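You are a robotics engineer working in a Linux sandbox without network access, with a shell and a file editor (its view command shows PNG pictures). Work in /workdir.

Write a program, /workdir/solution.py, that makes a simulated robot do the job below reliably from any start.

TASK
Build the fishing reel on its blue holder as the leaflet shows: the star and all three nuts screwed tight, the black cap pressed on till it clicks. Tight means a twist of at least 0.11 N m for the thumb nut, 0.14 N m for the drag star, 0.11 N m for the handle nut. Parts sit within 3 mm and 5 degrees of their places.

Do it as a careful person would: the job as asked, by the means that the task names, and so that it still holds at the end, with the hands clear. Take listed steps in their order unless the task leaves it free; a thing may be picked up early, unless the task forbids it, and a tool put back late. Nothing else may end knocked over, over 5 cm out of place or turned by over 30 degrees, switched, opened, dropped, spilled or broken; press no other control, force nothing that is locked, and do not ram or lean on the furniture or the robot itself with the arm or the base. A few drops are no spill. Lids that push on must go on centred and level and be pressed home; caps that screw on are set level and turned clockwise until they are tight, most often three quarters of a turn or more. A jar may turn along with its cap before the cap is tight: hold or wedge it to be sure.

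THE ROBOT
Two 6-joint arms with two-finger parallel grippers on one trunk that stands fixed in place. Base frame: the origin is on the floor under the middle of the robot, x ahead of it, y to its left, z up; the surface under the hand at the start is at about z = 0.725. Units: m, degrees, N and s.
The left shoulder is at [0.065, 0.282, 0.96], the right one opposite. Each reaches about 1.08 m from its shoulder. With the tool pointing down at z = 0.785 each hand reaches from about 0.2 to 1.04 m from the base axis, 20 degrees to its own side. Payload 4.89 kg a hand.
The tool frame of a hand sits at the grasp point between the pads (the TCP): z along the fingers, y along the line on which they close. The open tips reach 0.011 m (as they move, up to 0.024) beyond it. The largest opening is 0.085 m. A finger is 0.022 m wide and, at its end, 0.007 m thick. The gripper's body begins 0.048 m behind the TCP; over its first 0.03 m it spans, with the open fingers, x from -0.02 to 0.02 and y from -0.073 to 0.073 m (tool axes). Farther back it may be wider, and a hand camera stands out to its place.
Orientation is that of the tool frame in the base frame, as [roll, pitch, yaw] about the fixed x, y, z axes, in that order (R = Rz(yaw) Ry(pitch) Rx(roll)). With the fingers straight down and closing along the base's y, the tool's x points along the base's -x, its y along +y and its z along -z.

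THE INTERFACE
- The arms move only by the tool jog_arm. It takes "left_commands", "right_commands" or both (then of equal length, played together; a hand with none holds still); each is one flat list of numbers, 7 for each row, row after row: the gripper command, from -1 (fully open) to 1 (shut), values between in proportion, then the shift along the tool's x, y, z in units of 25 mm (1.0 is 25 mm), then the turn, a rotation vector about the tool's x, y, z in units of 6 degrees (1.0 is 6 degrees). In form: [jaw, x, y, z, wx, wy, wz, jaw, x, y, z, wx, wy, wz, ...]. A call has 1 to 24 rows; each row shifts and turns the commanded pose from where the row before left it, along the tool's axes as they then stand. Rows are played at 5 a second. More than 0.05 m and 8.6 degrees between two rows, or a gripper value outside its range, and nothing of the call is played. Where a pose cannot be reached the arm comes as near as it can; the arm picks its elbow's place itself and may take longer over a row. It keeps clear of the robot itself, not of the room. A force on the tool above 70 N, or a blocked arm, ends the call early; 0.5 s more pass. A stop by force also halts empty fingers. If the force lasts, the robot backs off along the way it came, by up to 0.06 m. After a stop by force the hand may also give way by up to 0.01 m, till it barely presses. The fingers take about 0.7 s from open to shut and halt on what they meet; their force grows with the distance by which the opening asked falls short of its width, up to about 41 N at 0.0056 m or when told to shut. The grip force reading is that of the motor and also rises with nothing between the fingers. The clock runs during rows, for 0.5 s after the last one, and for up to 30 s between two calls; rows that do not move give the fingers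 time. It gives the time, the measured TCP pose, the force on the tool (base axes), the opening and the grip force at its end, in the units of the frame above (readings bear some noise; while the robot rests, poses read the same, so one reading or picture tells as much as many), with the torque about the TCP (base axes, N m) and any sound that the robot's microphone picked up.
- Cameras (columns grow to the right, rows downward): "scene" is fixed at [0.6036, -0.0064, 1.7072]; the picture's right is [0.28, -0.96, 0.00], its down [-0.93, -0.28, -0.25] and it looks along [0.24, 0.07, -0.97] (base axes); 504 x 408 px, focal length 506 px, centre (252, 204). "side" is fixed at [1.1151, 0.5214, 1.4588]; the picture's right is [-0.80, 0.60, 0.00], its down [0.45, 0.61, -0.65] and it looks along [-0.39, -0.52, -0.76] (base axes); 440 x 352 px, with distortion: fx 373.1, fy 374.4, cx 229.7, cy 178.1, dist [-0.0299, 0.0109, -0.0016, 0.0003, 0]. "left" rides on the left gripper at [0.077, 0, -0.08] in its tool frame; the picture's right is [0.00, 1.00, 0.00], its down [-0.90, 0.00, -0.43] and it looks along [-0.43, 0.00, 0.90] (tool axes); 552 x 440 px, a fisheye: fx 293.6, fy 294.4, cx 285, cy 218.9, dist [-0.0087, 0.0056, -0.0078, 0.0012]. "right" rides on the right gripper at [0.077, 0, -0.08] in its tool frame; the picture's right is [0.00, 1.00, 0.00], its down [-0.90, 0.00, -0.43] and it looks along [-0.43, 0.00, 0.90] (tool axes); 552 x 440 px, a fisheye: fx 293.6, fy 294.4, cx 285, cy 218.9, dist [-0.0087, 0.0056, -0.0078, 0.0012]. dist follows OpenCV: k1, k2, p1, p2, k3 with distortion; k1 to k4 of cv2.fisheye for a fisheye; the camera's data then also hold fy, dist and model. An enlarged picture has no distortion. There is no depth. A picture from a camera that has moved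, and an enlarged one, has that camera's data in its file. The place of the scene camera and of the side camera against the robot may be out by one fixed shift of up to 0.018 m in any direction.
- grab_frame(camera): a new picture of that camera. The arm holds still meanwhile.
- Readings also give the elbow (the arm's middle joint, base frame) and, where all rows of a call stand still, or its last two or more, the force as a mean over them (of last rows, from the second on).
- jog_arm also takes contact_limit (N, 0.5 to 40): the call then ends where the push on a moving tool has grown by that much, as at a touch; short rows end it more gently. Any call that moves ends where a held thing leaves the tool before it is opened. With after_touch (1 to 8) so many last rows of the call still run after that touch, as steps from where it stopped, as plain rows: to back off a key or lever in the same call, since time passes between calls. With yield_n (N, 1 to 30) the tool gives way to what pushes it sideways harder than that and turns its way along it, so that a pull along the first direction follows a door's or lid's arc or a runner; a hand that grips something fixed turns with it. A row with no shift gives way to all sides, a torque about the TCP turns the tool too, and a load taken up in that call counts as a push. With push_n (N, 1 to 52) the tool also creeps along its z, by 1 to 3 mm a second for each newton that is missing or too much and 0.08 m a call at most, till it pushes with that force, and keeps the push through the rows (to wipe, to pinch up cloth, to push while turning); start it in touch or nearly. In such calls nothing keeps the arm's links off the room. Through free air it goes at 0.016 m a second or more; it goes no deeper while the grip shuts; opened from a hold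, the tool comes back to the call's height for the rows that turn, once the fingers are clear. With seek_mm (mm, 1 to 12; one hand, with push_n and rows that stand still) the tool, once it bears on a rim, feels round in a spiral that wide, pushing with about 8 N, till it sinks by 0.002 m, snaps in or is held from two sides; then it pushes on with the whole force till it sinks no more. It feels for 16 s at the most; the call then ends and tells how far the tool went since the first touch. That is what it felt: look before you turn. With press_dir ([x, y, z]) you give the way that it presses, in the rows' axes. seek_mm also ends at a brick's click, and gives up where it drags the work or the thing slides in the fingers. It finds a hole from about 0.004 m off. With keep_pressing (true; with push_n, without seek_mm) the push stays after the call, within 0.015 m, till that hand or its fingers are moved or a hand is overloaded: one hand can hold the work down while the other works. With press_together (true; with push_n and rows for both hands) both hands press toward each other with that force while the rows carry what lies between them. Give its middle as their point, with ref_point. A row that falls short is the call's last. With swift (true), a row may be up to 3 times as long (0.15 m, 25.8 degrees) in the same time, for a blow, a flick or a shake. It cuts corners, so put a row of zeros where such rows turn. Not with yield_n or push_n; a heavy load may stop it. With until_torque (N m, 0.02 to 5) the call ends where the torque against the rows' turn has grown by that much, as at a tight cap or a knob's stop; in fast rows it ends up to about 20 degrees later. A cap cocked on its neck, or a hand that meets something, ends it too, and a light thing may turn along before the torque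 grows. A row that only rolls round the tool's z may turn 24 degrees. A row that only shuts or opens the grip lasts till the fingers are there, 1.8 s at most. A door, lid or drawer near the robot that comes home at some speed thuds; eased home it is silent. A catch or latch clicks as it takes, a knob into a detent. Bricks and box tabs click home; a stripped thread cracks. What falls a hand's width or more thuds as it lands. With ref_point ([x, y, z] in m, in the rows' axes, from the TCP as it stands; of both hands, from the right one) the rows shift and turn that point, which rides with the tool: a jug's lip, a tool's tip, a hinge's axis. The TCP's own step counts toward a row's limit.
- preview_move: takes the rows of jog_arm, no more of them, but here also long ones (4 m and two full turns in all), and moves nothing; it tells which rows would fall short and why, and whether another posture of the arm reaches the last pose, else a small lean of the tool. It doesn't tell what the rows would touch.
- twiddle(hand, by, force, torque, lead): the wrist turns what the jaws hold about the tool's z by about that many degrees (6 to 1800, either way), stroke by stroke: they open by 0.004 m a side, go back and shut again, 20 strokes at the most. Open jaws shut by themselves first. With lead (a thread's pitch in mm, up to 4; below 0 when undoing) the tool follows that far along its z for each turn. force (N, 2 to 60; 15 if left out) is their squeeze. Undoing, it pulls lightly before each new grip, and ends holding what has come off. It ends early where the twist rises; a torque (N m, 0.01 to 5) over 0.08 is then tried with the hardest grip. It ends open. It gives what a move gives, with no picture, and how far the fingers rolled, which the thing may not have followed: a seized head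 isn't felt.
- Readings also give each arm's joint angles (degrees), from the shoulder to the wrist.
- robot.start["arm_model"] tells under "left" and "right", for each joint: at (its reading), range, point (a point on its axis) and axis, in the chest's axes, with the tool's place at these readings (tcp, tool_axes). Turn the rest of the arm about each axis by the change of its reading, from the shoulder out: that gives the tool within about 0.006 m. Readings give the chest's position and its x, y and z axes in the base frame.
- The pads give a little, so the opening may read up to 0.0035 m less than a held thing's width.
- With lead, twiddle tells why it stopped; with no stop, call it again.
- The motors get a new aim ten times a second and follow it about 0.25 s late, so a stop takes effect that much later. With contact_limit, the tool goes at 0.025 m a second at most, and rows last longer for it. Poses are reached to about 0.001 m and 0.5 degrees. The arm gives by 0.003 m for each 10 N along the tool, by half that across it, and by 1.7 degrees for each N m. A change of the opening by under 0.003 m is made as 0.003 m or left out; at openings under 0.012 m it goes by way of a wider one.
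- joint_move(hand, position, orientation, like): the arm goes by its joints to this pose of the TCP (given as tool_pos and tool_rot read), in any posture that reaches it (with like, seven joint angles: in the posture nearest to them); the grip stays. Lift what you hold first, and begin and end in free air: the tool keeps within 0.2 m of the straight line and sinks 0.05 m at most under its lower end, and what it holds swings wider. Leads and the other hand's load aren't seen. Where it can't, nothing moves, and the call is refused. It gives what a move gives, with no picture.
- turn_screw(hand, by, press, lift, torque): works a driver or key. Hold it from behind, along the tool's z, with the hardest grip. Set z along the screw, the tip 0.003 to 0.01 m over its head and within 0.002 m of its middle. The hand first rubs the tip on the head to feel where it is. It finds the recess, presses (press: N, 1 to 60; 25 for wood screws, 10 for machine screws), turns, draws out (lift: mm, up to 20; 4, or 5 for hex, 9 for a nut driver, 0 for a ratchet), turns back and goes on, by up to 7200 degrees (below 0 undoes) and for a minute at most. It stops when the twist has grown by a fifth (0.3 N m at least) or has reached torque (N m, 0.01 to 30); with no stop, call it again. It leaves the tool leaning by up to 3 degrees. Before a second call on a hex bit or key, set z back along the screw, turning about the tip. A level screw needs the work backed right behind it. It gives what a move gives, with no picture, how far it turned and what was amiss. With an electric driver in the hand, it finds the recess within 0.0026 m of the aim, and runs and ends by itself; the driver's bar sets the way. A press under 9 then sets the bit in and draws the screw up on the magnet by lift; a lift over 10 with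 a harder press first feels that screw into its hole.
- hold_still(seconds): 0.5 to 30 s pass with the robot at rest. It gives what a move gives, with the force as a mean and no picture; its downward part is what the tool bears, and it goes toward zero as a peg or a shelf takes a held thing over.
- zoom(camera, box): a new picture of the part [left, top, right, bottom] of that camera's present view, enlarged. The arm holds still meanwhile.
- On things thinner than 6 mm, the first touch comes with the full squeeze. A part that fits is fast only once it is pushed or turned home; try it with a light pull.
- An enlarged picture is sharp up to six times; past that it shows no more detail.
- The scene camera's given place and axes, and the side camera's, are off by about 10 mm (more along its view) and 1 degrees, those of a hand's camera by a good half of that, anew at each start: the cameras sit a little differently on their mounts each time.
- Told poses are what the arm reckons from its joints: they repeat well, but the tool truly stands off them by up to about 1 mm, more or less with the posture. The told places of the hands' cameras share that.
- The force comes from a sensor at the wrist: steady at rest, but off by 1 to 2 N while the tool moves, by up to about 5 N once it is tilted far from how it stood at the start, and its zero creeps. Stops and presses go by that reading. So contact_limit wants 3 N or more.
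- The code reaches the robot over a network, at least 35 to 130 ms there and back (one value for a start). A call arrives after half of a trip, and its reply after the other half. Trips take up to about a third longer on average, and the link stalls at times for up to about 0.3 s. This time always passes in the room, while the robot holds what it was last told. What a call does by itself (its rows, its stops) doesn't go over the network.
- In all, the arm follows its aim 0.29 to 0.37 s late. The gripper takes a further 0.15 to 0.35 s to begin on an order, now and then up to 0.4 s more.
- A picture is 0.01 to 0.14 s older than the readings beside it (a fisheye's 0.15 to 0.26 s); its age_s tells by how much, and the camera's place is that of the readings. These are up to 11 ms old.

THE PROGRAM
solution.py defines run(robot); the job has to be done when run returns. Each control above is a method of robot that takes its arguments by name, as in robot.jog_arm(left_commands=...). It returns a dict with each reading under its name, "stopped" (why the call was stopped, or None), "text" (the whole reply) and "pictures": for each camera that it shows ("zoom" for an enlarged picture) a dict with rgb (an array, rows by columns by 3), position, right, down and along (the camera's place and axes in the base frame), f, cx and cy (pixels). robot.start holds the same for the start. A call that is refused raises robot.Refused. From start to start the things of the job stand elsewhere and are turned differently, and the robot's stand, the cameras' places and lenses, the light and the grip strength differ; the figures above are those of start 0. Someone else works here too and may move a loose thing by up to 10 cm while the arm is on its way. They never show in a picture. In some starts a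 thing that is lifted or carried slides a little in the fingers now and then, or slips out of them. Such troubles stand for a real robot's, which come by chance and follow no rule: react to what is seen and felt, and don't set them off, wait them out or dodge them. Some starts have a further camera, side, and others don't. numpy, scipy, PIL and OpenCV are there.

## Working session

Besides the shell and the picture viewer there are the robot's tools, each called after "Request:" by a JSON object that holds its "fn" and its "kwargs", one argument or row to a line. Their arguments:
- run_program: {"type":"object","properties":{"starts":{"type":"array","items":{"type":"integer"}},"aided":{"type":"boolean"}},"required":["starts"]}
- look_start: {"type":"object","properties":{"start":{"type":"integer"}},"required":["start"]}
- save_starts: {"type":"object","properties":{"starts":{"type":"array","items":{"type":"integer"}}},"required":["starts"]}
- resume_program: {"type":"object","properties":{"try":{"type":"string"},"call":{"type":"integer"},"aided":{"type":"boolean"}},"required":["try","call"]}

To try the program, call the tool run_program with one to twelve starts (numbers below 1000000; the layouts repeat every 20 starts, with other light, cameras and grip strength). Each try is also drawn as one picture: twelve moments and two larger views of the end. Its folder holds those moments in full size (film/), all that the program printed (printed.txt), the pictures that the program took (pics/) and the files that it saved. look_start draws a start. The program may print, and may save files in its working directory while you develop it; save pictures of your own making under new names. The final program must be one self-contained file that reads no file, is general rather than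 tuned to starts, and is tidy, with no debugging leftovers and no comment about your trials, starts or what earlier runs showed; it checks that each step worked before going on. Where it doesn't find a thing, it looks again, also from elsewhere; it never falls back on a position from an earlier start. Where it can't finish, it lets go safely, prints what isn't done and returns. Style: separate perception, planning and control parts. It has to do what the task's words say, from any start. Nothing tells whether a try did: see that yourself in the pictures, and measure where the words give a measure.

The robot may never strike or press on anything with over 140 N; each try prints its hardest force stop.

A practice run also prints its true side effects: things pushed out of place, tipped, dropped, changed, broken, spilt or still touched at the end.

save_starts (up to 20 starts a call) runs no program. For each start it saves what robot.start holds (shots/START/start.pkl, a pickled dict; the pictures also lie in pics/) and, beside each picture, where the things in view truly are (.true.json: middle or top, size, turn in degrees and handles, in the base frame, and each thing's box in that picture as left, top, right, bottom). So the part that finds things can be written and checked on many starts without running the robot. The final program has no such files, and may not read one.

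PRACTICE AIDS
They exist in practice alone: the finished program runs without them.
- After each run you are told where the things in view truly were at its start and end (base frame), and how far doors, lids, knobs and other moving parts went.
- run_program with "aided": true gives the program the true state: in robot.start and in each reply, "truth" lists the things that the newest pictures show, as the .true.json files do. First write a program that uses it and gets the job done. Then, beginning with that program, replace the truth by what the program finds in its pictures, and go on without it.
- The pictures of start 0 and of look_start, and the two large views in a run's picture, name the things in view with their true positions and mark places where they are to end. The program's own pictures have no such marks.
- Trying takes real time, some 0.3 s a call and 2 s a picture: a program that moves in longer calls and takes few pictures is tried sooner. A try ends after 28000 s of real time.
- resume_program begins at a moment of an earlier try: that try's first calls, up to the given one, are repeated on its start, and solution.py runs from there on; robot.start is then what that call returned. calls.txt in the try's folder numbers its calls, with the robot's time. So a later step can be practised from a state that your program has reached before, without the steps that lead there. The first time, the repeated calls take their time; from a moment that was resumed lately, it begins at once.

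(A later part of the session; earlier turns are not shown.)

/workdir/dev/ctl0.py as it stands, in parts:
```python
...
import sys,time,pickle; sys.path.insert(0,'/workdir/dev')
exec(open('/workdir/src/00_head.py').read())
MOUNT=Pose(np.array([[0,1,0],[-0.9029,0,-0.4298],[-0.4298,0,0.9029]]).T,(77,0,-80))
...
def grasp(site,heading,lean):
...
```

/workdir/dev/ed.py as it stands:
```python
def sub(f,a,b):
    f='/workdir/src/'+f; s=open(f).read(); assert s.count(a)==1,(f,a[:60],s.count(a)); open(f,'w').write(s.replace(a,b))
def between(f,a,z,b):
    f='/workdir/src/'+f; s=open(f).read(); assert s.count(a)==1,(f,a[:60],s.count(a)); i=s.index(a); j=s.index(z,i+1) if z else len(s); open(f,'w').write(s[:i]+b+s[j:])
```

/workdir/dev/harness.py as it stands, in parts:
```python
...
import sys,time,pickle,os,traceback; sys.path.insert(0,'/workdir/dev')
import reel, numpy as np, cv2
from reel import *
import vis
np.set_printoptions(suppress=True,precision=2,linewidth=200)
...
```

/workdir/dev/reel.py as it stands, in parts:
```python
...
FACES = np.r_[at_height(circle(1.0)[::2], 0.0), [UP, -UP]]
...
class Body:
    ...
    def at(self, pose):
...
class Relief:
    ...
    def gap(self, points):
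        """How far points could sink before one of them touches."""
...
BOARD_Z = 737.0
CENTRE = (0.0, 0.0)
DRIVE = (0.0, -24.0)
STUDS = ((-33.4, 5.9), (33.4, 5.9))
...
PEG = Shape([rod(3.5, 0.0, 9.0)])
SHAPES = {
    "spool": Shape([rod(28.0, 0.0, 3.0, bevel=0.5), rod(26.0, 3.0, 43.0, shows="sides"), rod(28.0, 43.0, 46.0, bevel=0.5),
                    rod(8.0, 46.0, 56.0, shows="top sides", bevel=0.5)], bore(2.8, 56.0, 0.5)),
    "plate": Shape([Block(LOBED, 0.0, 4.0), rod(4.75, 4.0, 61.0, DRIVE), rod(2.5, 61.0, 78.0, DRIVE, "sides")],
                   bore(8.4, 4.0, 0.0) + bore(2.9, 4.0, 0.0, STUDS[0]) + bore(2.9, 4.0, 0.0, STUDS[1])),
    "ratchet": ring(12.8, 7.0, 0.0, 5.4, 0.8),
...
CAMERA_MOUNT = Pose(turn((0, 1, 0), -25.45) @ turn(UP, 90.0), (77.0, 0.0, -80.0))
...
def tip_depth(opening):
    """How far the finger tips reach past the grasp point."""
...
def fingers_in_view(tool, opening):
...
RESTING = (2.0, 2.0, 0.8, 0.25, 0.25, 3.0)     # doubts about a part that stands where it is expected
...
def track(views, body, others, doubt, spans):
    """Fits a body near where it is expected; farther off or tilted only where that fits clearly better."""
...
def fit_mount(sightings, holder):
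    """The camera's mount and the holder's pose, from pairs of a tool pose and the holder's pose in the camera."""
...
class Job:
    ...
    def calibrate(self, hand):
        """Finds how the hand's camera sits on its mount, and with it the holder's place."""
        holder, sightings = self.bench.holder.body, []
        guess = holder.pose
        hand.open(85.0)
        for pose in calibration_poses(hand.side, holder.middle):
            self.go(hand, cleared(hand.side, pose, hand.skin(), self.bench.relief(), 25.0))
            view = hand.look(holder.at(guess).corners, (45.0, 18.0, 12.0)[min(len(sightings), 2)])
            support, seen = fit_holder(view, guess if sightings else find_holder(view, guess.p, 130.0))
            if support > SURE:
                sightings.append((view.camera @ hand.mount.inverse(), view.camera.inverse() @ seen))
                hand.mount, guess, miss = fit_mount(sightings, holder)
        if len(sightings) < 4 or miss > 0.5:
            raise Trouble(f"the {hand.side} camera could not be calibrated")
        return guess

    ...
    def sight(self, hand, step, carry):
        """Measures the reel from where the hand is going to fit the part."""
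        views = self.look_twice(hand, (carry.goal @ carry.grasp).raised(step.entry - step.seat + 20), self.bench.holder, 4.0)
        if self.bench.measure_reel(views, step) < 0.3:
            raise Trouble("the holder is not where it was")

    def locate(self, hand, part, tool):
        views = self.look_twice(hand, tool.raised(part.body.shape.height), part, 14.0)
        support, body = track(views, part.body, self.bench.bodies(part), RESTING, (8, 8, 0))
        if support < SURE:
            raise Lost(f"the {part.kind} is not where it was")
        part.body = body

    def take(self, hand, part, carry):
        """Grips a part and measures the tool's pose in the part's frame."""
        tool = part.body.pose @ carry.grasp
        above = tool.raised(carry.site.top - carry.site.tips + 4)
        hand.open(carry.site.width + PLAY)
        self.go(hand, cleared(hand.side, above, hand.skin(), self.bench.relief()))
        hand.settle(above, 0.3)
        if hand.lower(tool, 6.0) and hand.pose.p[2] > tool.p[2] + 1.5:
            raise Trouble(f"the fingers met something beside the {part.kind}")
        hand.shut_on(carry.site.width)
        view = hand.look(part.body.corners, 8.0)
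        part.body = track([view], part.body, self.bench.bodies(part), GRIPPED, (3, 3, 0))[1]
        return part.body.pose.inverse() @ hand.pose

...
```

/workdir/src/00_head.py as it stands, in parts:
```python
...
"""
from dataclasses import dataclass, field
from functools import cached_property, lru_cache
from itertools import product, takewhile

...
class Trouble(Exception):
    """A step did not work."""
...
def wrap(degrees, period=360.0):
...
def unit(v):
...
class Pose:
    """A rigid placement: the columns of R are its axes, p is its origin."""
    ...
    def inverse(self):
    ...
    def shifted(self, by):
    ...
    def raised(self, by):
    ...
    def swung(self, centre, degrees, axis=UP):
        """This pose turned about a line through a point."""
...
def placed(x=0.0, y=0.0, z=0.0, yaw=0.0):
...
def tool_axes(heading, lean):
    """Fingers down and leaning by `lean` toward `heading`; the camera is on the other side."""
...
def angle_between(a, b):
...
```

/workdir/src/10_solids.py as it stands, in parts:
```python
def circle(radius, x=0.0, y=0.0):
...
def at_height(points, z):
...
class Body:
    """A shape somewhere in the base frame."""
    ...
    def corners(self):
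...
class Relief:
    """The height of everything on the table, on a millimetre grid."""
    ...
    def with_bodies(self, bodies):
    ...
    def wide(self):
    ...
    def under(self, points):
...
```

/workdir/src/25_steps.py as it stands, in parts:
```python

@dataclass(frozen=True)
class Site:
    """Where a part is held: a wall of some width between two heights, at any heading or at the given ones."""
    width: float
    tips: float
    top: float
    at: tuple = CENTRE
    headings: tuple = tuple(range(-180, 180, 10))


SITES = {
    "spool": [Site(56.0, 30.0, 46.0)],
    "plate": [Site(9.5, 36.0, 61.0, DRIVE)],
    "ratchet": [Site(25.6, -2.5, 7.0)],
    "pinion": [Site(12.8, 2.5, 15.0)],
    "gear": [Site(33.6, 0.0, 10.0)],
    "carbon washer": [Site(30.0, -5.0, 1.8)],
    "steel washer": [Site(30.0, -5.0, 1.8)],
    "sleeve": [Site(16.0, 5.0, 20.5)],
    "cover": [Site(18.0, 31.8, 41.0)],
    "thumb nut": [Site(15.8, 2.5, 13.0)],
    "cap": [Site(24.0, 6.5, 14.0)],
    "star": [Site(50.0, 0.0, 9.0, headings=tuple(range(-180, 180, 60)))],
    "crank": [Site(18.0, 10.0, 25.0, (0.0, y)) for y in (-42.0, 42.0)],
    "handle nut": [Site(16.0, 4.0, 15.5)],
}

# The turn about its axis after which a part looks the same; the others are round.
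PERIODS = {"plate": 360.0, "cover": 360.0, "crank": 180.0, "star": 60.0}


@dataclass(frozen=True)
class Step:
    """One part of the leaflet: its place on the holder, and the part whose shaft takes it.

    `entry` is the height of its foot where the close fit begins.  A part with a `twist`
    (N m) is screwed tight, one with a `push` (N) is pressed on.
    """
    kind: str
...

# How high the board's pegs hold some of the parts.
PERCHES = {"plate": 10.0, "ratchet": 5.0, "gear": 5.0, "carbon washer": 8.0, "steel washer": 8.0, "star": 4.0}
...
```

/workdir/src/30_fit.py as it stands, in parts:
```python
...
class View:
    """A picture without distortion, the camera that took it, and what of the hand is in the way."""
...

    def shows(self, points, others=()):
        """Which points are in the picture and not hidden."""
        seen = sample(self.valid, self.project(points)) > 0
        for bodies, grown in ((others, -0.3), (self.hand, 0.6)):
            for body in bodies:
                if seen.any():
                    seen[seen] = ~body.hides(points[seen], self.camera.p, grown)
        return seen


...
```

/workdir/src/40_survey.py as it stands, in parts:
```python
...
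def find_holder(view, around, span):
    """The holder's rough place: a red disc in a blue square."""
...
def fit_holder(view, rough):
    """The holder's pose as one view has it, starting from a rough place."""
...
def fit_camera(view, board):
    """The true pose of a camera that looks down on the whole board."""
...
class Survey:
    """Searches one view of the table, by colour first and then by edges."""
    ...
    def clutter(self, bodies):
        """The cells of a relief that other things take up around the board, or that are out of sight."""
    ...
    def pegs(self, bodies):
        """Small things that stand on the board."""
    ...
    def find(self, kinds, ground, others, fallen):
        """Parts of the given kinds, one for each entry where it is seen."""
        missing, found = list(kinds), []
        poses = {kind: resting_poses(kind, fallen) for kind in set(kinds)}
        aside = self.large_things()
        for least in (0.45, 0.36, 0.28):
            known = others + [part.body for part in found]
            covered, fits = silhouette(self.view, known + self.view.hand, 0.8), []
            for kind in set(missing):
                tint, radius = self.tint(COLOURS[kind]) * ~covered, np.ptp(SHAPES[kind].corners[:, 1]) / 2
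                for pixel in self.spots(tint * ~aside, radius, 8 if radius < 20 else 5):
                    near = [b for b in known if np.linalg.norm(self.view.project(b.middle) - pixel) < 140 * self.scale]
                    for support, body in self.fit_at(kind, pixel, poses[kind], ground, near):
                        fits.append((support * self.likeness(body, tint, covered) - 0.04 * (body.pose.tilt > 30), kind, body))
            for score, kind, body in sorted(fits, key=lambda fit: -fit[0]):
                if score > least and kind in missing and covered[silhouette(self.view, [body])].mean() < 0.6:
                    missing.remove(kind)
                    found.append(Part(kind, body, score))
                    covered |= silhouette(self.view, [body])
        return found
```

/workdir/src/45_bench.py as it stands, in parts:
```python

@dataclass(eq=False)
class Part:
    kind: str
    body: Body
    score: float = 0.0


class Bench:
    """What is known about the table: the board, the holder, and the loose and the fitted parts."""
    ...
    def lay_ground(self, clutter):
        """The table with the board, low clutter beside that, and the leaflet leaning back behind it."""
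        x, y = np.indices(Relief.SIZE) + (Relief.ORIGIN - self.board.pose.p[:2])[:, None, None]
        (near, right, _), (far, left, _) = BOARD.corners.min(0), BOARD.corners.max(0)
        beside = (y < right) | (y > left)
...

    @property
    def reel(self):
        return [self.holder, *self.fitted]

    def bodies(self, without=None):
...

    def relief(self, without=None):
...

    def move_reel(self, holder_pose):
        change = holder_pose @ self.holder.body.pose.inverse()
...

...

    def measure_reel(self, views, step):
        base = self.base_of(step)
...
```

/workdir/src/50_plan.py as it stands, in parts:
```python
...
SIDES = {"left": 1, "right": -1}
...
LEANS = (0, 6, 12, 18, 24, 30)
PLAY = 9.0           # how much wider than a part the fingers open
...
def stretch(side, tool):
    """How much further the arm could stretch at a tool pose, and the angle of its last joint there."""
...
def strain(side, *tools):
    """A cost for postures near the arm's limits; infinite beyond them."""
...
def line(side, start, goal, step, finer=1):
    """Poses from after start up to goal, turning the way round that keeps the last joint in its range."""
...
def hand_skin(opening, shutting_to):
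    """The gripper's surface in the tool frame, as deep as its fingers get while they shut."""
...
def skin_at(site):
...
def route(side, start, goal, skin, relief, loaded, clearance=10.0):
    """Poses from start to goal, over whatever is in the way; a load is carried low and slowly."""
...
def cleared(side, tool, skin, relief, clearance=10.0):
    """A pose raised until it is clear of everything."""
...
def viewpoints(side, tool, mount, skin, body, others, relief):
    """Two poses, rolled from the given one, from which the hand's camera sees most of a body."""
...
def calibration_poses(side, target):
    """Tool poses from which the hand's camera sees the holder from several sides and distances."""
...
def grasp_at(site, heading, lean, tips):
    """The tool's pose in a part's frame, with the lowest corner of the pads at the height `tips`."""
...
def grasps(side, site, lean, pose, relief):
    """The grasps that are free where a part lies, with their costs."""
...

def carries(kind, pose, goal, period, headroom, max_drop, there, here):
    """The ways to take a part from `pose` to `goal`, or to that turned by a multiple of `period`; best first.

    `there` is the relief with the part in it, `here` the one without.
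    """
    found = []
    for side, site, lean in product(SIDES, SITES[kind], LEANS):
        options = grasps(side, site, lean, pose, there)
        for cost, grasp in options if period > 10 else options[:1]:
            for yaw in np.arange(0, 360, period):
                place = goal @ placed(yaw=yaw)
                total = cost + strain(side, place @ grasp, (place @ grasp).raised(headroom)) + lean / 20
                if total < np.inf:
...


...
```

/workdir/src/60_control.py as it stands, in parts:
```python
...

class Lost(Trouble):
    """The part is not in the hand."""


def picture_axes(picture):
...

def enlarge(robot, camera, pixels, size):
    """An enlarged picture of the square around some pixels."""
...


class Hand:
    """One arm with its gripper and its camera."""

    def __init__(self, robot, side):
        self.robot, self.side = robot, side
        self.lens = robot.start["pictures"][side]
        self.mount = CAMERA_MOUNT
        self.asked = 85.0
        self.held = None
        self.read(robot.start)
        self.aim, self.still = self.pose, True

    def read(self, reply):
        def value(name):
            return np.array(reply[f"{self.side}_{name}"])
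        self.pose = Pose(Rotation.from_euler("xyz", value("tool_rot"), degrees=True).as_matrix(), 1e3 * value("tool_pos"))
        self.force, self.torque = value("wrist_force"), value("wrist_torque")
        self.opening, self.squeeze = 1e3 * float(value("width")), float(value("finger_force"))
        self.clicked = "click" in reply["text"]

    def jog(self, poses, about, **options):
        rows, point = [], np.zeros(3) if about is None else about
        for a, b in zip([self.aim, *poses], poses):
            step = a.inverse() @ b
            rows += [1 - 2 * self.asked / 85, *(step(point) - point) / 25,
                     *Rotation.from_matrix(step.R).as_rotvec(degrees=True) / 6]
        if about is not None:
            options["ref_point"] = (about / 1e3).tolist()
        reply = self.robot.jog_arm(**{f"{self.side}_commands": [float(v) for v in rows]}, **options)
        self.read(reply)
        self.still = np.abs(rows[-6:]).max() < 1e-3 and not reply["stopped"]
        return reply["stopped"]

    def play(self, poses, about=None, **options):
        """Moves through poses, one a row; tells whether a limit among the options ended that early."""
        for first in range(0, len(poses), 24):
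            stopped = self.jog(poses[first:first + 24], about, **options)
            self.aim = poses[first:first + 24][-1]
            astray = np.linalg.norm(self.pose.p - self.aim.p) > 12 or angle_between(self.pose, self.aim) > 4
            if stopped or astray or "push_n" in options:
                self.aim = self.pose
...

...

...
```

```bash
cd /workdir/dev; cp -r ../src ../src_bak_ctx4; cat > /tmp/e1.py <<'EOF'
from ed import *
# ---- steps
between('25_steps.py','@dataclass(frozen=True)\nclass Step','# How high','''@dataclass(frozen=True)
class Step:
    """One part of the leaflet: its place on the holder, and the part whose shaft takes it.

    `entry` is the height of its foot where the close fit begins.  A part with a `twist` (N m) is
    screwed tight and one with a `push` (N) is pressed on; until then it rests `proud` of its seat.
    """
    kind: str
    at: tuple
    seat: float
    entry: float
    onto: str
    proud: float = 0.0
    twist: float = 0.0
    push: float = 0.0


LEAFLET = [
    Step("spool", CENTRE, 24.0, 105.0, "holder"),
    Step("plate", CENTRE, 72.0, 116.0, "holder"),
    Step("ratchet", DRIVE, 76.0, 135.0, "plate"),
    Step("pinion", CENTRE, 80.0, 105.0, "holder"),
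    Step("gear", DRIVE, 83.0, 135.0, "plate"),
    Step("carbon washer", DRIVE, 93.0, 135.0, "plate"),
    Step("steel washer", DRIVE, 94.8, 135.0, "plate"),
    Step("carbon washer", DRIVE, 96.6, 135.0, "plate"),
    Step("steel washer", DRIVE, 98.4, 135.0, "plate"),
    Step("sleeve", DRIVE, 100.2, 135.0, "plate"),
    Step("cover", CENTRE, 76.0, 95.0, "holder"),
    Step("thumb nut", STUDS[0], 106.0, 116.0, "holder", 5.0, twist=0.19),
    Step("thumb nut", STUDS[1], 106.0, 116.0, "holder", 5.0, twist=0.19),
    Step("cap", CENTRE, 106.0, 117.0, "cover", 2.0, push=55.0),
    Step("star", DRIVE, 120.7, 135.0, "plate", 5.0, twist=0.23),
    Step("crank", DRIVE, 131.0, 151.0, "plate"),
    Step("handle nut", DRIVE, 139.0, 151.0, "plate", 5.0, twist=0.19),
]

''')
sub('25_steps.py','''    "crank": [Site(18.0, 10.0, 25.0, (0.0, y)) for y in (-42.0, 42.0)],
    "handle nut": [Site(16.0, 4.0, 15.5)],
}
''','''    "crank": [Site(18.0, 0.8, 8.0, headings=(-100, -90, -80, 80, 90, 100))]
             + [Site(18.0, 10.0, 25.0, (0.0, y), cost=1.0) for y in (-42.0, 42.0)],
    "handle nut": [Site(16.0, 4.0, 15.5)],
}
TURNING_SITES = {"thumb nut": Site(15.8, 6.0, 13.0), "star": Site(50.0, 3.0, 9.0), "handle nut": Site(16.0, 6.0, 15.5)}
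''')
sub('25_steps.py','''    headings: tuple = tuple(range(-180, 180, 10))
''','''    headings: tuple = tuple(range(-180, 180, 10))
    cost: float = 0.0
''')
# ---- bench
sub('45_bench.py','''    body: Body
    score: float = 0.0
''','''    body: Body
''')
sub('40_survey.py','Part(kind, body, score)','Part(kind, body)')
sub('45_bench.py','''    def move_reel(''','''    def missing(self):
        """The kinds of the parts that are neither fitted nor known to lie somewhere."""
        kinds = [step.kind for step in LEAFLET[len(self.fitted):]]
        for part in self.loose:
            kinds.remove(part.kind)
        return kinds

    def survey(self, view):
        """Finds everything around the holder anew in a view of the whole board."""
        survey, self.loose = Survey(view, self.board), []
        for fallen in (False, True):
            self.loose += survey.find(self.missing(), self.ground, self.bodies() + [self.nest], fallen)
        self.lay_ground(survey.clutter(self.bodies()))
        self.pegs = survey.pegs(self.bodies() + [self.nest])

    def move_reel(''')
sub('45_bench.py','''    def measure_reel(''','''    def in_place(self, part, step):
        """Whether a part sits on its shaft, as low as it gets by itself."""
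        pose, seat = part.body.pose, self.seat(step)
        astray = wrap(pose.yaw - seat.yaw, 1e-3 if step.twist else PERIODS.get(part.kind, 1e-3))
        return (np.linalg.norm((pose.p - seat.p)[:2]) < 3.5 and -2.5 < pose.p[2] - seat.p[2] < step.proud + 2.5
                and pose.tilt < 5.0 and abs(astray) < 3.5)

    def measure_reel(''')
# ---- planning
sub('50_plan.py','''def carries(kind, pose, goal, period, headroom, max_drop, there, here):
    """The ways to take a part from `pose` to `goal`, or to that turned by a multiple of `period`; best first.

    `there` is the relief with the part in it, `here` the one without.
    """
    found = []
    for side, site, lean in product(SIDES, SITES[kind], LEANS):
        options = grasps(side, site, lean, pose, there)
''','''def carries(part, goal, period, max_drop, here, sides):
    """The ways to take a part to `goal`, or to that turned by a multiple of `period`; best first.

    `here` is the relief without the part.
    """
    pose, there, found = part.body.pose, here.with_bodies([part.body]), []
    headroom = here.under(goal(part.body.shape.skin)).max() + 14 - goal.p[2]
    for side, site, lean in product(sides, SITES[part.kind], LEANS):
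        options = grasps(side, site, lean, pose, there)
''')
sub('50_plan.py','''(place @ grasp).raised(headroom)) + lean / 20''','''(place @ grasp).raised(headroom)) + lean / 20 + site.cost''')
between('50_plan.py','@dataclass\nclass Strokes',None,'''def plan_fitting(part, step, seat, here, sides=SIDES):
    """The best way to take a part straight to its seat, if there is one."""
    period = 10.0 if step.twist else PERIODS.get(part.kind, 10.0)
    return next(iter(carries(part, seat, period, 10.0, here, sides)), None)


def free_spots(part, board, here):
    """Places on the board with room for a part; the roomiest and nearest first."""
    room = cv2.distanceTransform(np.uint8(here.heights == BOARD_Z), cv2.DIST_L2, 3)[::10, ::10]
    places = np.moveaxis(np.indices(room.shape), 0, -1) * 10 + Relief.ORIGIN
    radius = np.linalg.norm(part.body.shape.corners[:, :2], axis=1).max()
    worth = (np.minimum(room, radius + 35) - 0.2 * np.maximum(places[..., 0] - board.p[0] + 60, 0)
             - 0.05 * np.linalg.norm(places - part.body.pose.p[:2], axis=-1))
    free = room > radius + 4
    while free.any():
        place = places[free][np.argmax(worth[free])]
        free &= np.linalg.norm(places - place, axis=-1) > 50
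        yield placed(*place, BOARD_Z)


def plan_relay(part, step, seat, board, here, sides=SIDES):
    """A way to a place on the board from which a part can be taken to its seat."""
    for spot in islice(free_spots(part, board, here), 5):
        tried = []
        for carry in carries(part, spot, 10.0, 3.0, here, sides):
            if all(abs(wrap(carry.goal.yaw - yaw, PERIODS.get(part.kind, 1.0))) > 40 for yaw in tried):
                tried.append(carry.goal.yaw)
                if plan_fitting(Part(part.kind, part.body.at(carry.goal)), step, seat, here):
                    return carry
    return None


@dataclass
class Strokes:
    """How a nut is turned: the hand grips at the heading `first` and turns clockwise by `span`."""
    side: str
    site: Site
    lean: float
    first: float
    span: float

    def next(self, part, seat):
        """The tool's pose for the next grip, across two points of a star, and the turn that is left from there."""
        late = (self.first - part.body.pose.yaw) % PERIODS.get(part.kind, 1e-3)
        return placed(*seat.p) @ grasp_at(self.site, self.first - late, self.lean, self.site.tips), self.span - late


def plan_strokes(site, seat, relief):
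    """The longest turn that either hand can give a nut on its way down to `seat`."""
    found = []
    for side, lean in product(SIDES, LEANS):
        free = []
        for heading in range(-180, 180, 5):
            tool = placed(*seat.p) @ grasp_at(site, heading, lean, site.tips)
            if strain(side, tool, tool.raised(30)) < np.inf and relief.gap(tool(skin_at(site))) > 1.0:
                free.append((stretch(side, tool)[1], heading))
        free.sort()
        for i, (_, first) in enumerate(free):
            run = takewhile(lambda pair: wrap(first - 5 * pair[0] - pair[1][1]) == 0, enumerate(free[i:]))
            found.append(Strokes(side, site, lean, first, 5.0 * (len(list(run)) - 1)))
    if not found:
        raise Trouble("there is no room to turn the nut")
    return max(found, key=lambda strokes: strokes.span - 2 * strokes.lean)


def plan_touch(point, relief):
    """The hand and the tool pose with which the shut finger tips best come down on a point."""
    found = []
    for side, lean, heading in product(SIDES, LEANS, range(-90, 91, 10)):
        R = tool_axes(heading, lean)
        tool = Pose(R, point - R @ (11.0 * (lean > 0), 0.0, tip_depth(0)))
        if relief.wide.gap(tool(hand_skin(0, 0))) > 2.0:
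            found.append((strain(side, tool, tool.raised(40)) + lean / 10, side, tool))
    cost, side, tool = min(found, key=lambda option: option[0], default=(np.inf, None, None))
    if cost == np.inf:
        raise Trouble("there is no room for the fingers")
    return side, tool


def plan_overlook(point, relief):
    """The hand and the tool pose from which a hand's camera looks down on a point of the table."""
    found = []
    for side, lean, heading in product(SIDES, range(-20, 41, 10), range(-90, 91, 30)):
        camera = Pose(tool_axes(heading, lean)) @ CAMERA_MOUNT
        tool = Pose(tool_axes(heading, lean), point - camera((0.0, -30.0, 330.0)))
        if relief.wide.gap(tool(hand_skin(85, 85))) > 25:
            found.append((strain(side, tool) + (tool @ CAMERA_MOUNT).R[2, 2], side, tool))
    return min(found, key=lambda option: option[0])[1:]
''')
sub('00_head.py','import product, takewhile','import islice, product, takewhile')
# ---- control
between('60_control.py','class Hand:',None,'''class Hand:
    """One arm with its gripper and its camera.  `aim` is the pose that the arm was last sent to."""

    def __init__(self, robot, side):
        self.robot, self.side = robot, side
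        self.lens = robot.start["pictures"][side]
        self.mount = CAMERA_MOUNT
        self.asked = self.ajar = 85.0
        self.held = None
        self.clicks = 0
        self.read(robot.start)
        self.aim, self.still = self.pose, True

    def read(self, reply):
        def value(name):
            return np.array(reply[f"{self.side}_{name}"])
        self.pose = Pose(Rotation.from_euler("xyz", value("tool_rot"), degrees=True).as_matrix(), 1e3 * value("tool_pos"))
        self.force, self.torque = value("wrist_force"), value("wrist_torque")
        self.opening, self.squeeze = 1e3 * float(value("width")), float(value("finger_force"))
        self.clicks += bool(re.search(r"heard:.*(click|snap)", reply["text"]))

    def jog(self, poses, about, **options):
        rows, point = [], np.zeros(3) if about is None else about
        for a, b in zip([self.aim, *poses], poses):
            step = a.inverse() @ b
            rows += [1 - 2 * self.asked / 85, *(step(point) - point) / 25,
                     *Rotation.from_matrix(step.R).as_rotvec(degrees=True) / 6]
        if about is not None:
            options["ref_point"] = (about / 1e3).tolist()
        try:
            reply = self.robot.jog_arm(**{f"{self.side}_commands": [float(v) for v in rows]}, **options)
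        except self.robot.Refused as refusal:
            raise Trouble(f"a move was refused: {refusal}") from refusal
        self.read(reply)
        self.still = np.abs(rows[-6:]).max() < 1e-3 and not reply["stopped"]
        return reply["stopped"]

    def play(self, poses, about=None, **options):
        """Moves through poses, one a row; tells whether a limit among the options ended that early."""
        for first in range(0, len(poses), 24):
            stopped = self.jog(poses[first:first + 24], about, **options)
            self.aim = poses[first:first + 24][-1]
            astray = (np.linalg.norm(self.pose.p - self.aim.p) > 10 + GIVE * np.linalg.norm(self.force)
                      or angle_between(self.pose, self.aim) > 4)
            if stopped or astray:
                self.aim = self.pose
            self.check_hold()
            if stopped and "asked" in stopped:
                return True
            if stopped or astray:
                raise Trouble(f"the {self.side} arm did not get there: {stopped or 'out of reach'}")
        return False

    def holds(self):
        return self.squeeze > 12 and abs(self.opening - self.held) < 4

    def check_hold(self):
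        if self.held is not None and not self.holds():
            self.jog([self.aim] * 3, None)
            if not self.holds():
                self.held = None
                raise Lost("nothing is between the fingers")

    def rest(self):
        if not self.still:
            self.play([self.aim])

    def move(self, goal, step=45.0, **options):
        return self.play(line(self.side, self.aim, goal, step), **options)

    def travel(self, goal, skin, relief):
        self.aim = self.pose
        self.play(route(self.side, self.aim, goal, skin, relief, self.held is not None))

    def settle(self, goal):
        """Comes down on a pose in free air, and corrects the aim by the mean of the readings on the way."""
        self.rest()
        for count, above in enumerate((6.0, 3.0, 0.0), 1):
            self.aim = self.aim.toward(self.pose, 1 / count)
            self.play(line(self.side, self.aim, goal.raised(above), 30.0) + [goal.raised(above)])

    def lower(self, z, limit):
        """Goes straight down to a height; tells whether it met something on the way."""
        return self.move(self.aim.raised(z - self.aim.p[2]), 5.0, contact_limit=limit)

    def feel_round(self, centre, force):
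        """Bears down lightly and rubs round in a growing spiral; tells whether the tool sank."""
        start, height = self.aim.raised(-GIVE * force), self.pose.p[2]
        radii = 0.7 * np.sqrt(np.arange(1, 17))
        poses = [start.swung(centre, 0.9 * r * np.sin(1.9 * i)).shifted((r * np.cos(4.8 * r), r * np.sin(4.8 * r), 0.0))
                 for i, r in enumerate(radii)]
        for first in range(0, len(poses), 4):
            self.play([self.aim] * 0 + poses[first:first + 4])
            sank = self.pose.p[2] < height - 1.5
            if sank:
                break
        self.play([self.aim.raised(self.pose.p[2] - self.aim.p[2])] * 2)
        return sank

    def swing(self, centre, degrees, pace, **options):
        """Turns anticlockwise about an upright line by `pace` a row at most; tells whether a limit ended that."""
        start, upright = self.aim, self.aim.tilt > 179
        count = int(abs(degrees) / (pace if upright else min(pace, 8.0))) + 1
        angles = degrees * np.arange(1, count + 1) / count
        if upright:
            return self.play([start @ placed(yaw=-angle) for angle in angles], **options)
        return self.play([start.swung(centre, angle) for angle in angles], start.inverse()(centre), **options)

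    def stroke(self, centre, span, twist):
        """Turns what is held clockwise, slowly once it resists; tells whether the twist was reached."""
        zero, snug = self.torque[2], False
        while span > 5:
            start, angle = self.aim, min(span, 35.0) if snug else span
            limit = max(SNUG, twist - (self.torque[2] - zero)) if snug else SNUG
            stopped = self.swing(centre, -angle, 1.5 if snug else 20.0, until_torque=round(limit, 3))
            if stopped and snug:
                return True
            span -= (start.yaw - self.aim.yaw + 10) % 360 - 10
            snug = stopped
        return False

    def press(self, force):
        """Pushes down in steps until something clicks or the force is reached."""
        zero, clicks, start = self.force[2], self.clicks, self.aim
        for _ in range(8):
            missing = force - (self.force[2] - zero)
            if self.clicks > clicks or missing < 4:
                break
            self.move(self.aim.raised(-GIVE * min(missing, 12.0)), 3.0)
        self.move(start.raised(3.0), 8.0)

    def grip(self, opening):
        self.held, self.asked = None, min(opening, 85.0)
        self.play([self.aim])

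    def open(self, opening=None):
        """Opens the fingers, as wide as before unless told otherwise."""
        self.ajar = opening or self.ajar
        self.grip(self.ajar)

    def shut_on(self, width):
        self.grip(0.0)
        self.held = width
        self.check_hold()

    def skin(self):
        return hand_skin(round(max(self.opening, self.asked)), round(self.opening))

    def look(self, points, margin):
        """An enlarged view of some points."""
        self.rest()
        local = (self.pose @ self.mount).inverse()(points + margin * FACES[:, None][::3])
        angles = np.arccos(unit(local)[..., 2:]) * unit(local[..., :2])
        pixels = (self.lens["cx"], self.lens["cy"]) + self.lens["f"] * angles.reshape(-1, 2)
        picture = enlarge(self.robot, self.side, pixels, self.lens["rgb"].shape[1::-1])
        tool = Pose(picture_axes(picture) @ CAMERA_MOUNT.R.T, self.pose.p)
        return view_of(picture, tool @ self.mount, [fingers_in_view(tool, self.opening)])


class Overhead:
    """The fixed camera above the table."""
    SHARPNESS = 2.1      # pixels to the millimetre in a scan

    def __init__(self, robot):
        self.robot = robot
        picture = robot.start["pictures"]["scene"]
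        self.camera = Pose(picture_axes(picture), 1e3 * np.array(picture["position"]))

    def glance(self):
        return view_of(self.robot.grab_frame(camera="scene")["pictures"]["scene"], self.camera)

    def scan(self, low, high):
        """A sharp view straight down on the table between two corners, put together from enlarged ones."""
        whole, down = self.glance(), Pose([[0, 1, 0], [1, 0, 0], [0, 0, -1]], self.camera.p)
        canvas = np.zeros((*np.int32(self.SHARPNESS * (high - low)), 3), np.uint8)
        scan = View(canvas, self.SHARPNESS * (down.p[2] - BOARD_Z), self.SHARPNESS * (down.p[:2] - low)[::-1], down)
        rough, _ = whole.laid_on(scan)
        size, side = whole.valid.shape[::-1], whole.valid.shape[1] // 4
        wanted, valid = scan.laid_on(whole)[1], np.zeros(canvas.shape[:2], bool)
        while wanted.any():
            top = np.argmax(wanted.any(1))
            left = np.argmax(wanted[top:top + side - 6].any(0))
            wanted[top:top + side - 6, left:left + side - 6] = False
            tile = enlarge(self.robot, "scene", np.array([(left, top), (left + side, top + side)]) - 3, size)
            rgb, inside = view_of(tile, self.camera).laid_on(scan)
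            if inside.any():
                canvas[inside] = np.clip(rgb[inside] * (rough[inside].mean(0) / rgb[inside].mean(0)), 0, 255)
                valid |= inside
        return View(canvas, scan.f, scan.centre, down, valid=np.uint8(valid))
''')
sub('60_control.py','''class Lost(Trouble):
    """The part is not in the hand."""
''','''GIVE = 0.45          # how far the arm gives for each newton
SNUG = 0.08          # the twist (N m) that tells of a nut meeting its seat


class Lost(Trouble):
    """A part is not where it was thought to be."""
''')
sub('60_control.py','''def enlarge(''','''def view_of(picture, camera, hand=()):
    return View(picture["rgb"], picture["f"], (picture["cx"], picture["cy"]), camera, hand)


def enlarge(''')
sub('60_control.py','self.play([self.aim] * 0 + poses','self.play(poses')
sub('00_head.py','from dataclasses import dataclass, field\n','import re\nfrom dataclasses import dataclass\n')
sub('00_head.py','''    @property
    def yaw(''','''    def toward(self, other, share):
        step = Rotation.from_matrix(self.R.T @ other.R).as_rotvec()
        return Pose(self.R @ Rotation.from_rotvec(share * step).as_matrix(), self.p + share * (other.p - self.p))

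    @property
    def yaw(''')
sub('30_fit.py','''    def shows(self''','''    def laid_on(self, other):
        """This picture as another camera in the same place has it, and the pixels that it fills there."""
        mine, theirs = (np.array([(v.f, 0, v.centre[0]), (0, v.f, v.centre[1]), (0, 0, 1)]) @ v.camera.R.T for v in (self, other))
        rgb, valid = (cv2.warpPerspective(image, theirs @ np.linalg.inv(mine), other.valid.shape[::-1])
                      for image in (self.rgb, self.valid * 255))
        return rgb, valid == 255

    def shows(self''')
EOF
python3 /tmp/e1.py
cat > ../src/70_job.py <<'EOF'


# ----------------------------------------------------------------------------
# The job
# ----------------------------------------------------------------------------

ATTEMPTS = 7
SURE = 0.45          # the share of a part's edges that must be seen to believe a fit
GRIPPED = (0.8, 0.8, 0.15, 0.3, 0.3, 2.0)
CARRIED = (0.3, 0.3, 0.3, 0.3, 0.3, 1.0)
ON_SHAFT = (0.5, 0.5, 2.0, 0.3, 0.3, 10.0)


@dataclass
class Load:
    """A part in a hand: the tool's pose in the part's frame, and where the part came from."""
    hand: Hand
    part: Part
    grasp: Pose
    origin: Pose

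    def follow(self):
        self.part.body = self.part.body.at(self.hand.pose @ self.grasp.inverse())

    def skin(self):
        return np.r_[self.hand.skin(), self.grasp.inverse()(self.part.body.shape.skin)]


class Job:
    def __init__(self, robot):
        self.hands = {side: Hand(robot, side) for side in SIDES}
        self.overhead = Overhead(robot)
        self.bench = Bench(placed(800.0, 0.0, BOARD_Z))
        self.load = None

    # -- getting about

    def go(self, hand, goal):
        relief = self.bench.relief()
        hand.travel(cleared(hand.side, goal, hand.skin(), relief), hand.skin(), relief)

    def park(self, *but):
        """Takes the hands out of the way, the lower one first."""
        for hand in sorted(self.hands.values(), key=lambda hand: hand.pose.p[2]):
            home = Pose(tool_axes(0, 0), (430.0, 430.0 * SIDES[hand.side], 1000.0))
            if hand.side not in but and np.linalg.norm(hand.pose.p - home.p) > 10:
                self.go(hand, home)

    def call(self, side, opening):
        self.park(side)
        self.hands[side].open(opening)
        return self.hands[side]

    def let_go(self, hand):
        self.load = None
        hand.open()
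        self.rise(hand)

    def rise(self, hand):
        hand.move(cleared(hand.side, hand.aim.raised(10), hand.skin(), self.bench.relief()), 25.0)

    # -- finding things

    def calibrate(self, hand):
        """Finds how the hand's camera sits on its mount, and with it the holder's place."""
        holder, sightings = self.bench.holder.body, []
        guess = holder.pose
        for pose in calibration_poses(hand.side, holder.middle):
            self.go(hand, pose)
            view = hand.look(holder.at(guess).corners, (45.0, 18.0, 12.0)[min(len(sightings), 2)])
            support, seen = fit_holder(view, guess if sightings else find_holder(view, guess.p, 130.0))
            if support > SURE:
                sightings.append((view.camera @ hand.mount.inverse(), view.camera.inverse() @ seen))
                hand.mount, guess, miss = fit_mount(sightings, holder)
        if len(sightings) < 4 or miss > 0.5:
            raise Trouble(f"the {hand.side} camera could not be set by the holder")
        return guess

    def scan(self):
        self.park()
        centre = self.bench.board.pose.p[:2]
        return self.overhead.scan(centre - (215, 440), centre + (200, 440))

    def prepare(self):
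        """Finds the holder, sets the three cameras by it, and finds the parts."""
        self.park()
        self.bench = Bench(find_holder(self.overhead.glance(), np.array([800.0, 0.0]), 400.0))
        left, right = (self.calibrate(self.call(side, 85.0)) for side in SIDES)
        holder = left.toward(right, 0.5)
        self.bench = Bench(placed(*holder.p[:2], BOARD_Z, holder.yaw))
        view = self.scan()
        _, camera = fit_camera(view, self.bench.board)
        self.overhead.camera = camera @ view.camera.inverse() @ self.overhead.camera
        view.camera = camera
        self.bench.survey(view)

    def look_twice(self, hand, tool, part, margin):
        views, bench = [], self.bench
        others = [] if part is bench.holder else bench.bodies(part)
        points = np.concatenate([p.body.corners for p in bench.reel]) if part is bench.holder else part.body.corners
        for pose in viewpoints(hand.side, tool, hand.mount, hand.skin(), part.body, others, bench.relief()):
            self.go(hand, pose)
            views.append(hand.look(points, margin))
        return views

    def sight(self, hand, step, tool):
        """Measures the reel from above the tool pose in which the hand is going to work on it."""
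        views = self.look_twice(hand, tool.raised(step.entry - step.seat + 20), self.bench.holder, 4.0)
        if self.bench.measure_reel(views, step) < 0.3:
            raise Trouble("the holder is not where it was")

    def locate(self, hand, part, tool):
        views = self.look_twice(hand, tool.raised(part.body.shape.height), part, 14.0)
        support, body = track(views, part.body, self.bench.bodies(part), RESTING, (8, 8, 13))
        if support < SURE:
            raise Lost(f"the {part.kind} is not where it was")
        part.body = body

    def glimpse(self, hand, part, doubt, spans):
        """Measures a part that is right before the hand."""
        view = hand.look(part.body.corners, max(spans) + 2.0)
        support, part.body = track([view], part.body, self.bench.bodies(part), doubt, spans)
        return support

    def look_on_shaft(self, step):
        """Looks whether a lost part has dropped on its own shaft."""
        bench, seat = self.bench, self.bench.seat(step)
        part = Part(step.kind, Body(SHAPES[step.kind], seat.raised(step.proud)))
        side, tool = plan_overlook(seat.p, bench.relief())
        views = self.look_twice(self.call(side, 85.0), Pose(tool.R, seat.p).raised(60), part, 30.0)
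        support, part.body = track(views, part.body, bench.bodies(), ON_SHAFT, (2, 2, 45))
        if support > SURE and part.body.pose.p[2] > seat.p[2] - 1.2:
            bench.loose.append(part)

    def look_over_table(self, kind, near):
        """Searches the table for a part with the hands' cameras."""
        bench = self.bench
        cells = bench.board.pose([(x, y, 0.0) for x in (-110, 70) for y in (-280, -90, 90, 280)])
        for cell in sorted(cells, key=lambda cell: np.linalg.norm(cell - near)):
            if kind in bench.missing():
                side, tool = plan_overlook(cell, bench.relief())
                hand = self.call(side, 85.0)
                self.go(hand, tool)
                survey = Survey(hand.look(cell + at_height(circle(130.0), 0.0), 0.0), bench.board)
                bench.loose += survey.find([kind], bench.ground, bench.bodies() + [bench.nest], True)

    def search(self, step, near):
        """Finds the loose parts anew, and looks further for the step's own."""
        self.bench.survey(self.scan())
        at_reel = np.linalg.norm((near - self.bench.seat(step).p)[:2]) < 15
        if at_reel and step.kind in self.bench.missing():
            self.look_on_shaft(step)
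        self.look_over_table(step.kind, near)

    # -- carrying a part

    def take(self, hand, part, carry):
        """Grips a part and measures how it lies in the fingers."""
        tool, origin = part.body.pose @ carry.grasp, part.body.pose
        above = origin @ carry.grasp.raised(carry.site.top - carry.site.tips + 4)
        self.go(hand, above.raised(6))
        hand.settle(above)
        if hand.move(tool, 5.0, contact_limit=6.0) and hand.pose.p[2] > tool.p[2] + 1.5:
            raise Lost(f"the fingers met something beside the {part.kind}")
        hand.shut_on(carry.site.width)
        self.glimpse(hand, part, GRIPPED, (6, 6, 0))
        self.load = Load(hand, part, part.body.pose.inverse() @ hand.pose, origin)
        if part.kind in PERCHES and origin.p[2] > BOARD_Z + 2:
            self.bench.pegs.append(Body(PEG, placed(*origin.p[:2], BOARD_Z)))

    def check_grasp(self):
        """Measures the part in the fingers anew, as it may have slid."""
        load = self.load
        load.hand.rest()
        load.follow()
        self.glimpse(load.hand, load.part, CARRIED, (6, 6, 10))
        load.grasp = load.part.body.pose.inverse() @ load.hand.pose

    def bring(self, goal):
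        """Lifts the load and carries it to just above whatever stands at a goal."""
        hand, relief, skin = self.load.hand, self.bench.relief(self.load.part), self.load.skin()
        hand.move(hand.aim.raised(18), 12.0)
        hand.travel(cleared(hand.side, goal @ self.load.grasp, skin, relief, 12.0), skin, relief)
        self.check_grasp()

    def set_down(self, goal):
        hand = self.load.hand
        self.bring(goal)
        tool = goal @ self.load.grasp
        hand.settle(tool.raised(max(6.0, self.load.part.body.pose.p[2] - goal.p[2] - 8)))
        hand.lower(tool.p[2] - 2.0, 5.0)
        self.load.follow()
        self.let_go(hand)

    def descend(self, step, goal):
        """Lowers the load on its shaft as far as it goes; tells whether that is far enough."""
        hand, part = self.load.hand, self.load.part
        for _ in range(4):
            tool = goal @ self.load.grasp
            drop = max(0.0, 0.4 - self.bench.relief(part).gap(tool(hand.skin())))
            met = hand.lower(tool.p[2] + (drop or -1.5), 6.0)
            self.check_grasp()
            if part.body.pose.p[2] - goal.p[2] < max(drop, step.proud) + 2.0:
                return True
            if met and not hand.feel_round(part.body.pose.p, 7.0):
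                break
        return False

    def insert(self, step, goal):
        hand, part = self.load.hand, self.load.part
        for _ in range(3):
            self.bring(goal)
            if part.kind not in PERIODS or step.twist:
                goal = placed(*goal.p, part.body.pose.yaw)
            tool, entry = goal @ self.load.grasp, step.entry - step.seat + 2.5
            hand.settle(tool.raised(part.body.pose.p[2] - goal.p[2] - 8))
            if hand.pose.p[2] > tool.p[2] + entry + 10 and not hand.lower(tool.p[2] + entry + 8, 6.0):
                hand.settle(tool.raised(entry))
            if self.descend(step, goal):
                return goal
        raise Trouble(f"the {part.kind} does not go down its shaft")

    # -- the steps

    def plan(self, part, step, sides=SIDES):
        """How to take a part to its seat, or else to a better place on the board."""
        seat, here = self.bench.seat(step), self.bench.relief(part)
        carry = (plan_fitting(part, step, seat, here, sides)
                 or plan_relay(part, step, seat, self.bench.board.pose, here, sides))
        if carry is None:
            raise Lost(f"the {part.kind} cannot be taken as it lies")
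        return carry, carry.goal.p[2] > BOARD_Z + 1

    def place(self, step):
        """Takes a part one move nearer to its seat, or counts it as fitted."""
        bench = self.bench
        parts = [part for part in bench.loose if part.kind == step.kind]
        if not parts:
            raise Lost(f"no {step.kind} is in sight")
        part = min(parts, key=lambda part: np.linalg.norm(part.body.pose.p - bench.seat(step).p))
        self.last_seen = part
        if not bench.in_place(part, step):
            carry, direct = self.plan(part, step)
            hand = self.call(carry.side, carry.site.width + PLAY)
            if direct:
                self.sight(hand, step, carry.goal @ carry.grasp)
            self.locate(hand, part, part.body.pose @ carry.grasp)
        if not bench.in_place(part, step):
            carry, direct = self.plan(part, step, [hand.side])
            self.take(hand, part, carry)
            if not direct:
                return self.set_down(carry.goal)
            goal = self.insert(step, carry.goal)
            self.load, part.body = None, part.body.at(goal.raised(step.proud))
            hand.open()
            self.glimpse(hand, part, ON_SHAFT, (1, 1, 12))
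            self.rise(hand)
        if bench.in_place(part, step):
            bench.loose.remove(part)
            bench.fitted.append(part)
            part.body = part.body.at(placed(*bench.seat(step).p, part.body.pose.yaw).raised(step.proud))

    def screw(self, step):
        """Turns the last part down its thread, stroke by stroke, until it is tight."""
        bench, part, site = self.bench, self.bench.fitted[-1], TURNING_SITES[step.kind]
        strokes = plan_strokes(site, bench.seat(step), bench.relief(part))
        hand = self.call(strokes.side, site.width + PLAY)
        self.sight(hand, step, strokes.next(part, bench.seat(step))[0])
        seat = bench.seat(step)
        tool, span = strokes.next(part, seat)
        self.go(hand, tool.raised(10))
        for _ in range(int(4500 / (strokes.span - 30 * (part.kind in PERIODS)))):
            hand.settle(tool)
            self.glimpse(hand, part, ON_SHAFT, (1, 1, 6))
            hand.shut_on(site.width)
            hand.move(hand.aim.raised(-1.5))
            tight = hand.stroke(seat.p, span, step.twist)
            part.body = part.body.at(part.body.pose.swung(seat.p, hand.pose.yaw - tool.yaw))
            hand.open()
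            if tight:
                break
            tool, span = strokes.next(part, seat)
            hand.swing(seat.p, (tool.yaw - hand.aim.yaw + 20) % 360 - 20, 23.0)
        self.glimpse(hand, part, ON_SHAFT, (1, 1, 6))
        self.rise(hand)
        if not tight or part.body.pose.p[2] > seat.p[2] + 2.5:
            raise Trouble(f"the {part.kind} is not tight on its seat")

    def press(self, step):
        """Presses the last part home with the finger tips."""
        bench, part = self.bench, self.bench.fitted[-1]
        side, tool = plan_touch(part.body.pose((0.0, 0.0, part.body.shape.height)), bench.relief(part))
        hand = self.call(side, 25.0)
        hand.grip(0.0)
        self.go(hand, tool.raised(12))
        hand.settle(tool.raised(5))
        if hand.lower(tool.p[2] - 5, 5.0):
            hand.press(step.push)
        self.rise(hand)
        part.body = part.body.at(placed(*bench.seat(step).p))

    def do(self, number, step):
        clicks = sum(hand.clicks for hand in self.hands.values())
        for _ in range(4):
            if len(self.bench.fitted) == number:
                self.place(step)
        if len(self.bench.fitted) == number:
            raise Trouble(f"the {step.kind} does not sit in its place")
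        if step.twist:
            self.screw(step)
        if step.push:
            self.press(step)
            if clicks == sum(hand.clicks for hand in self.hands.values()):
                raise Trouble(f"the {step.kind} has not clicked")

    def free_hands(self):
        """Puts back what is held, and takes the hands out of the way."""
        if self.load and self.load.hand.held:
            self.set_down(self.load.origin)
        for hand in self.hands.values():
            if hand.pose.p[2] < 950:
                self.let_go(hand)
        self.park()

    def persist(self, number, step):
        trouble = None
        for _ in range(ATTEMPTS):
            try:
                if trouble:
                    near = self.load.hand.pose.p if self.load else self.last_seen.body.pose.p
                    self.free_hands()
                    if isinstance(trouble, Lost):
                        self.search(step, near)
                return self.do(number, step)
            except Trouble as error:
                trouble = error
                print(f"Step {number + 1}, {step.kind}: {trouble}")
        raise trouble

    def build(self):
        done = 0
        try:
            self.prepare()
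            self.last_seen = self.bench.holder
            for step in LEAFLET:
                self.persist(done, step)
                done += 1
        except Trouble as trouble:
            print(f"Stopped: {trouble}.  Not done: {', '.join(step.kind for step in LEAFLET[done:])}.")
        self.free_hands()


def run(robot):
    Job(robot).build()
EOF
sh build.sh; python3 -c "import reel"; cat build.sh
```

```text
cd /workdir; cat src/[0-9]*.py > dev/reel.pyTraceback (most recent call last):
  File "/tmp/e1.py", line 1, in <module>
    from ed import *
ModuleNotFoundError: No module named 'ed'
```

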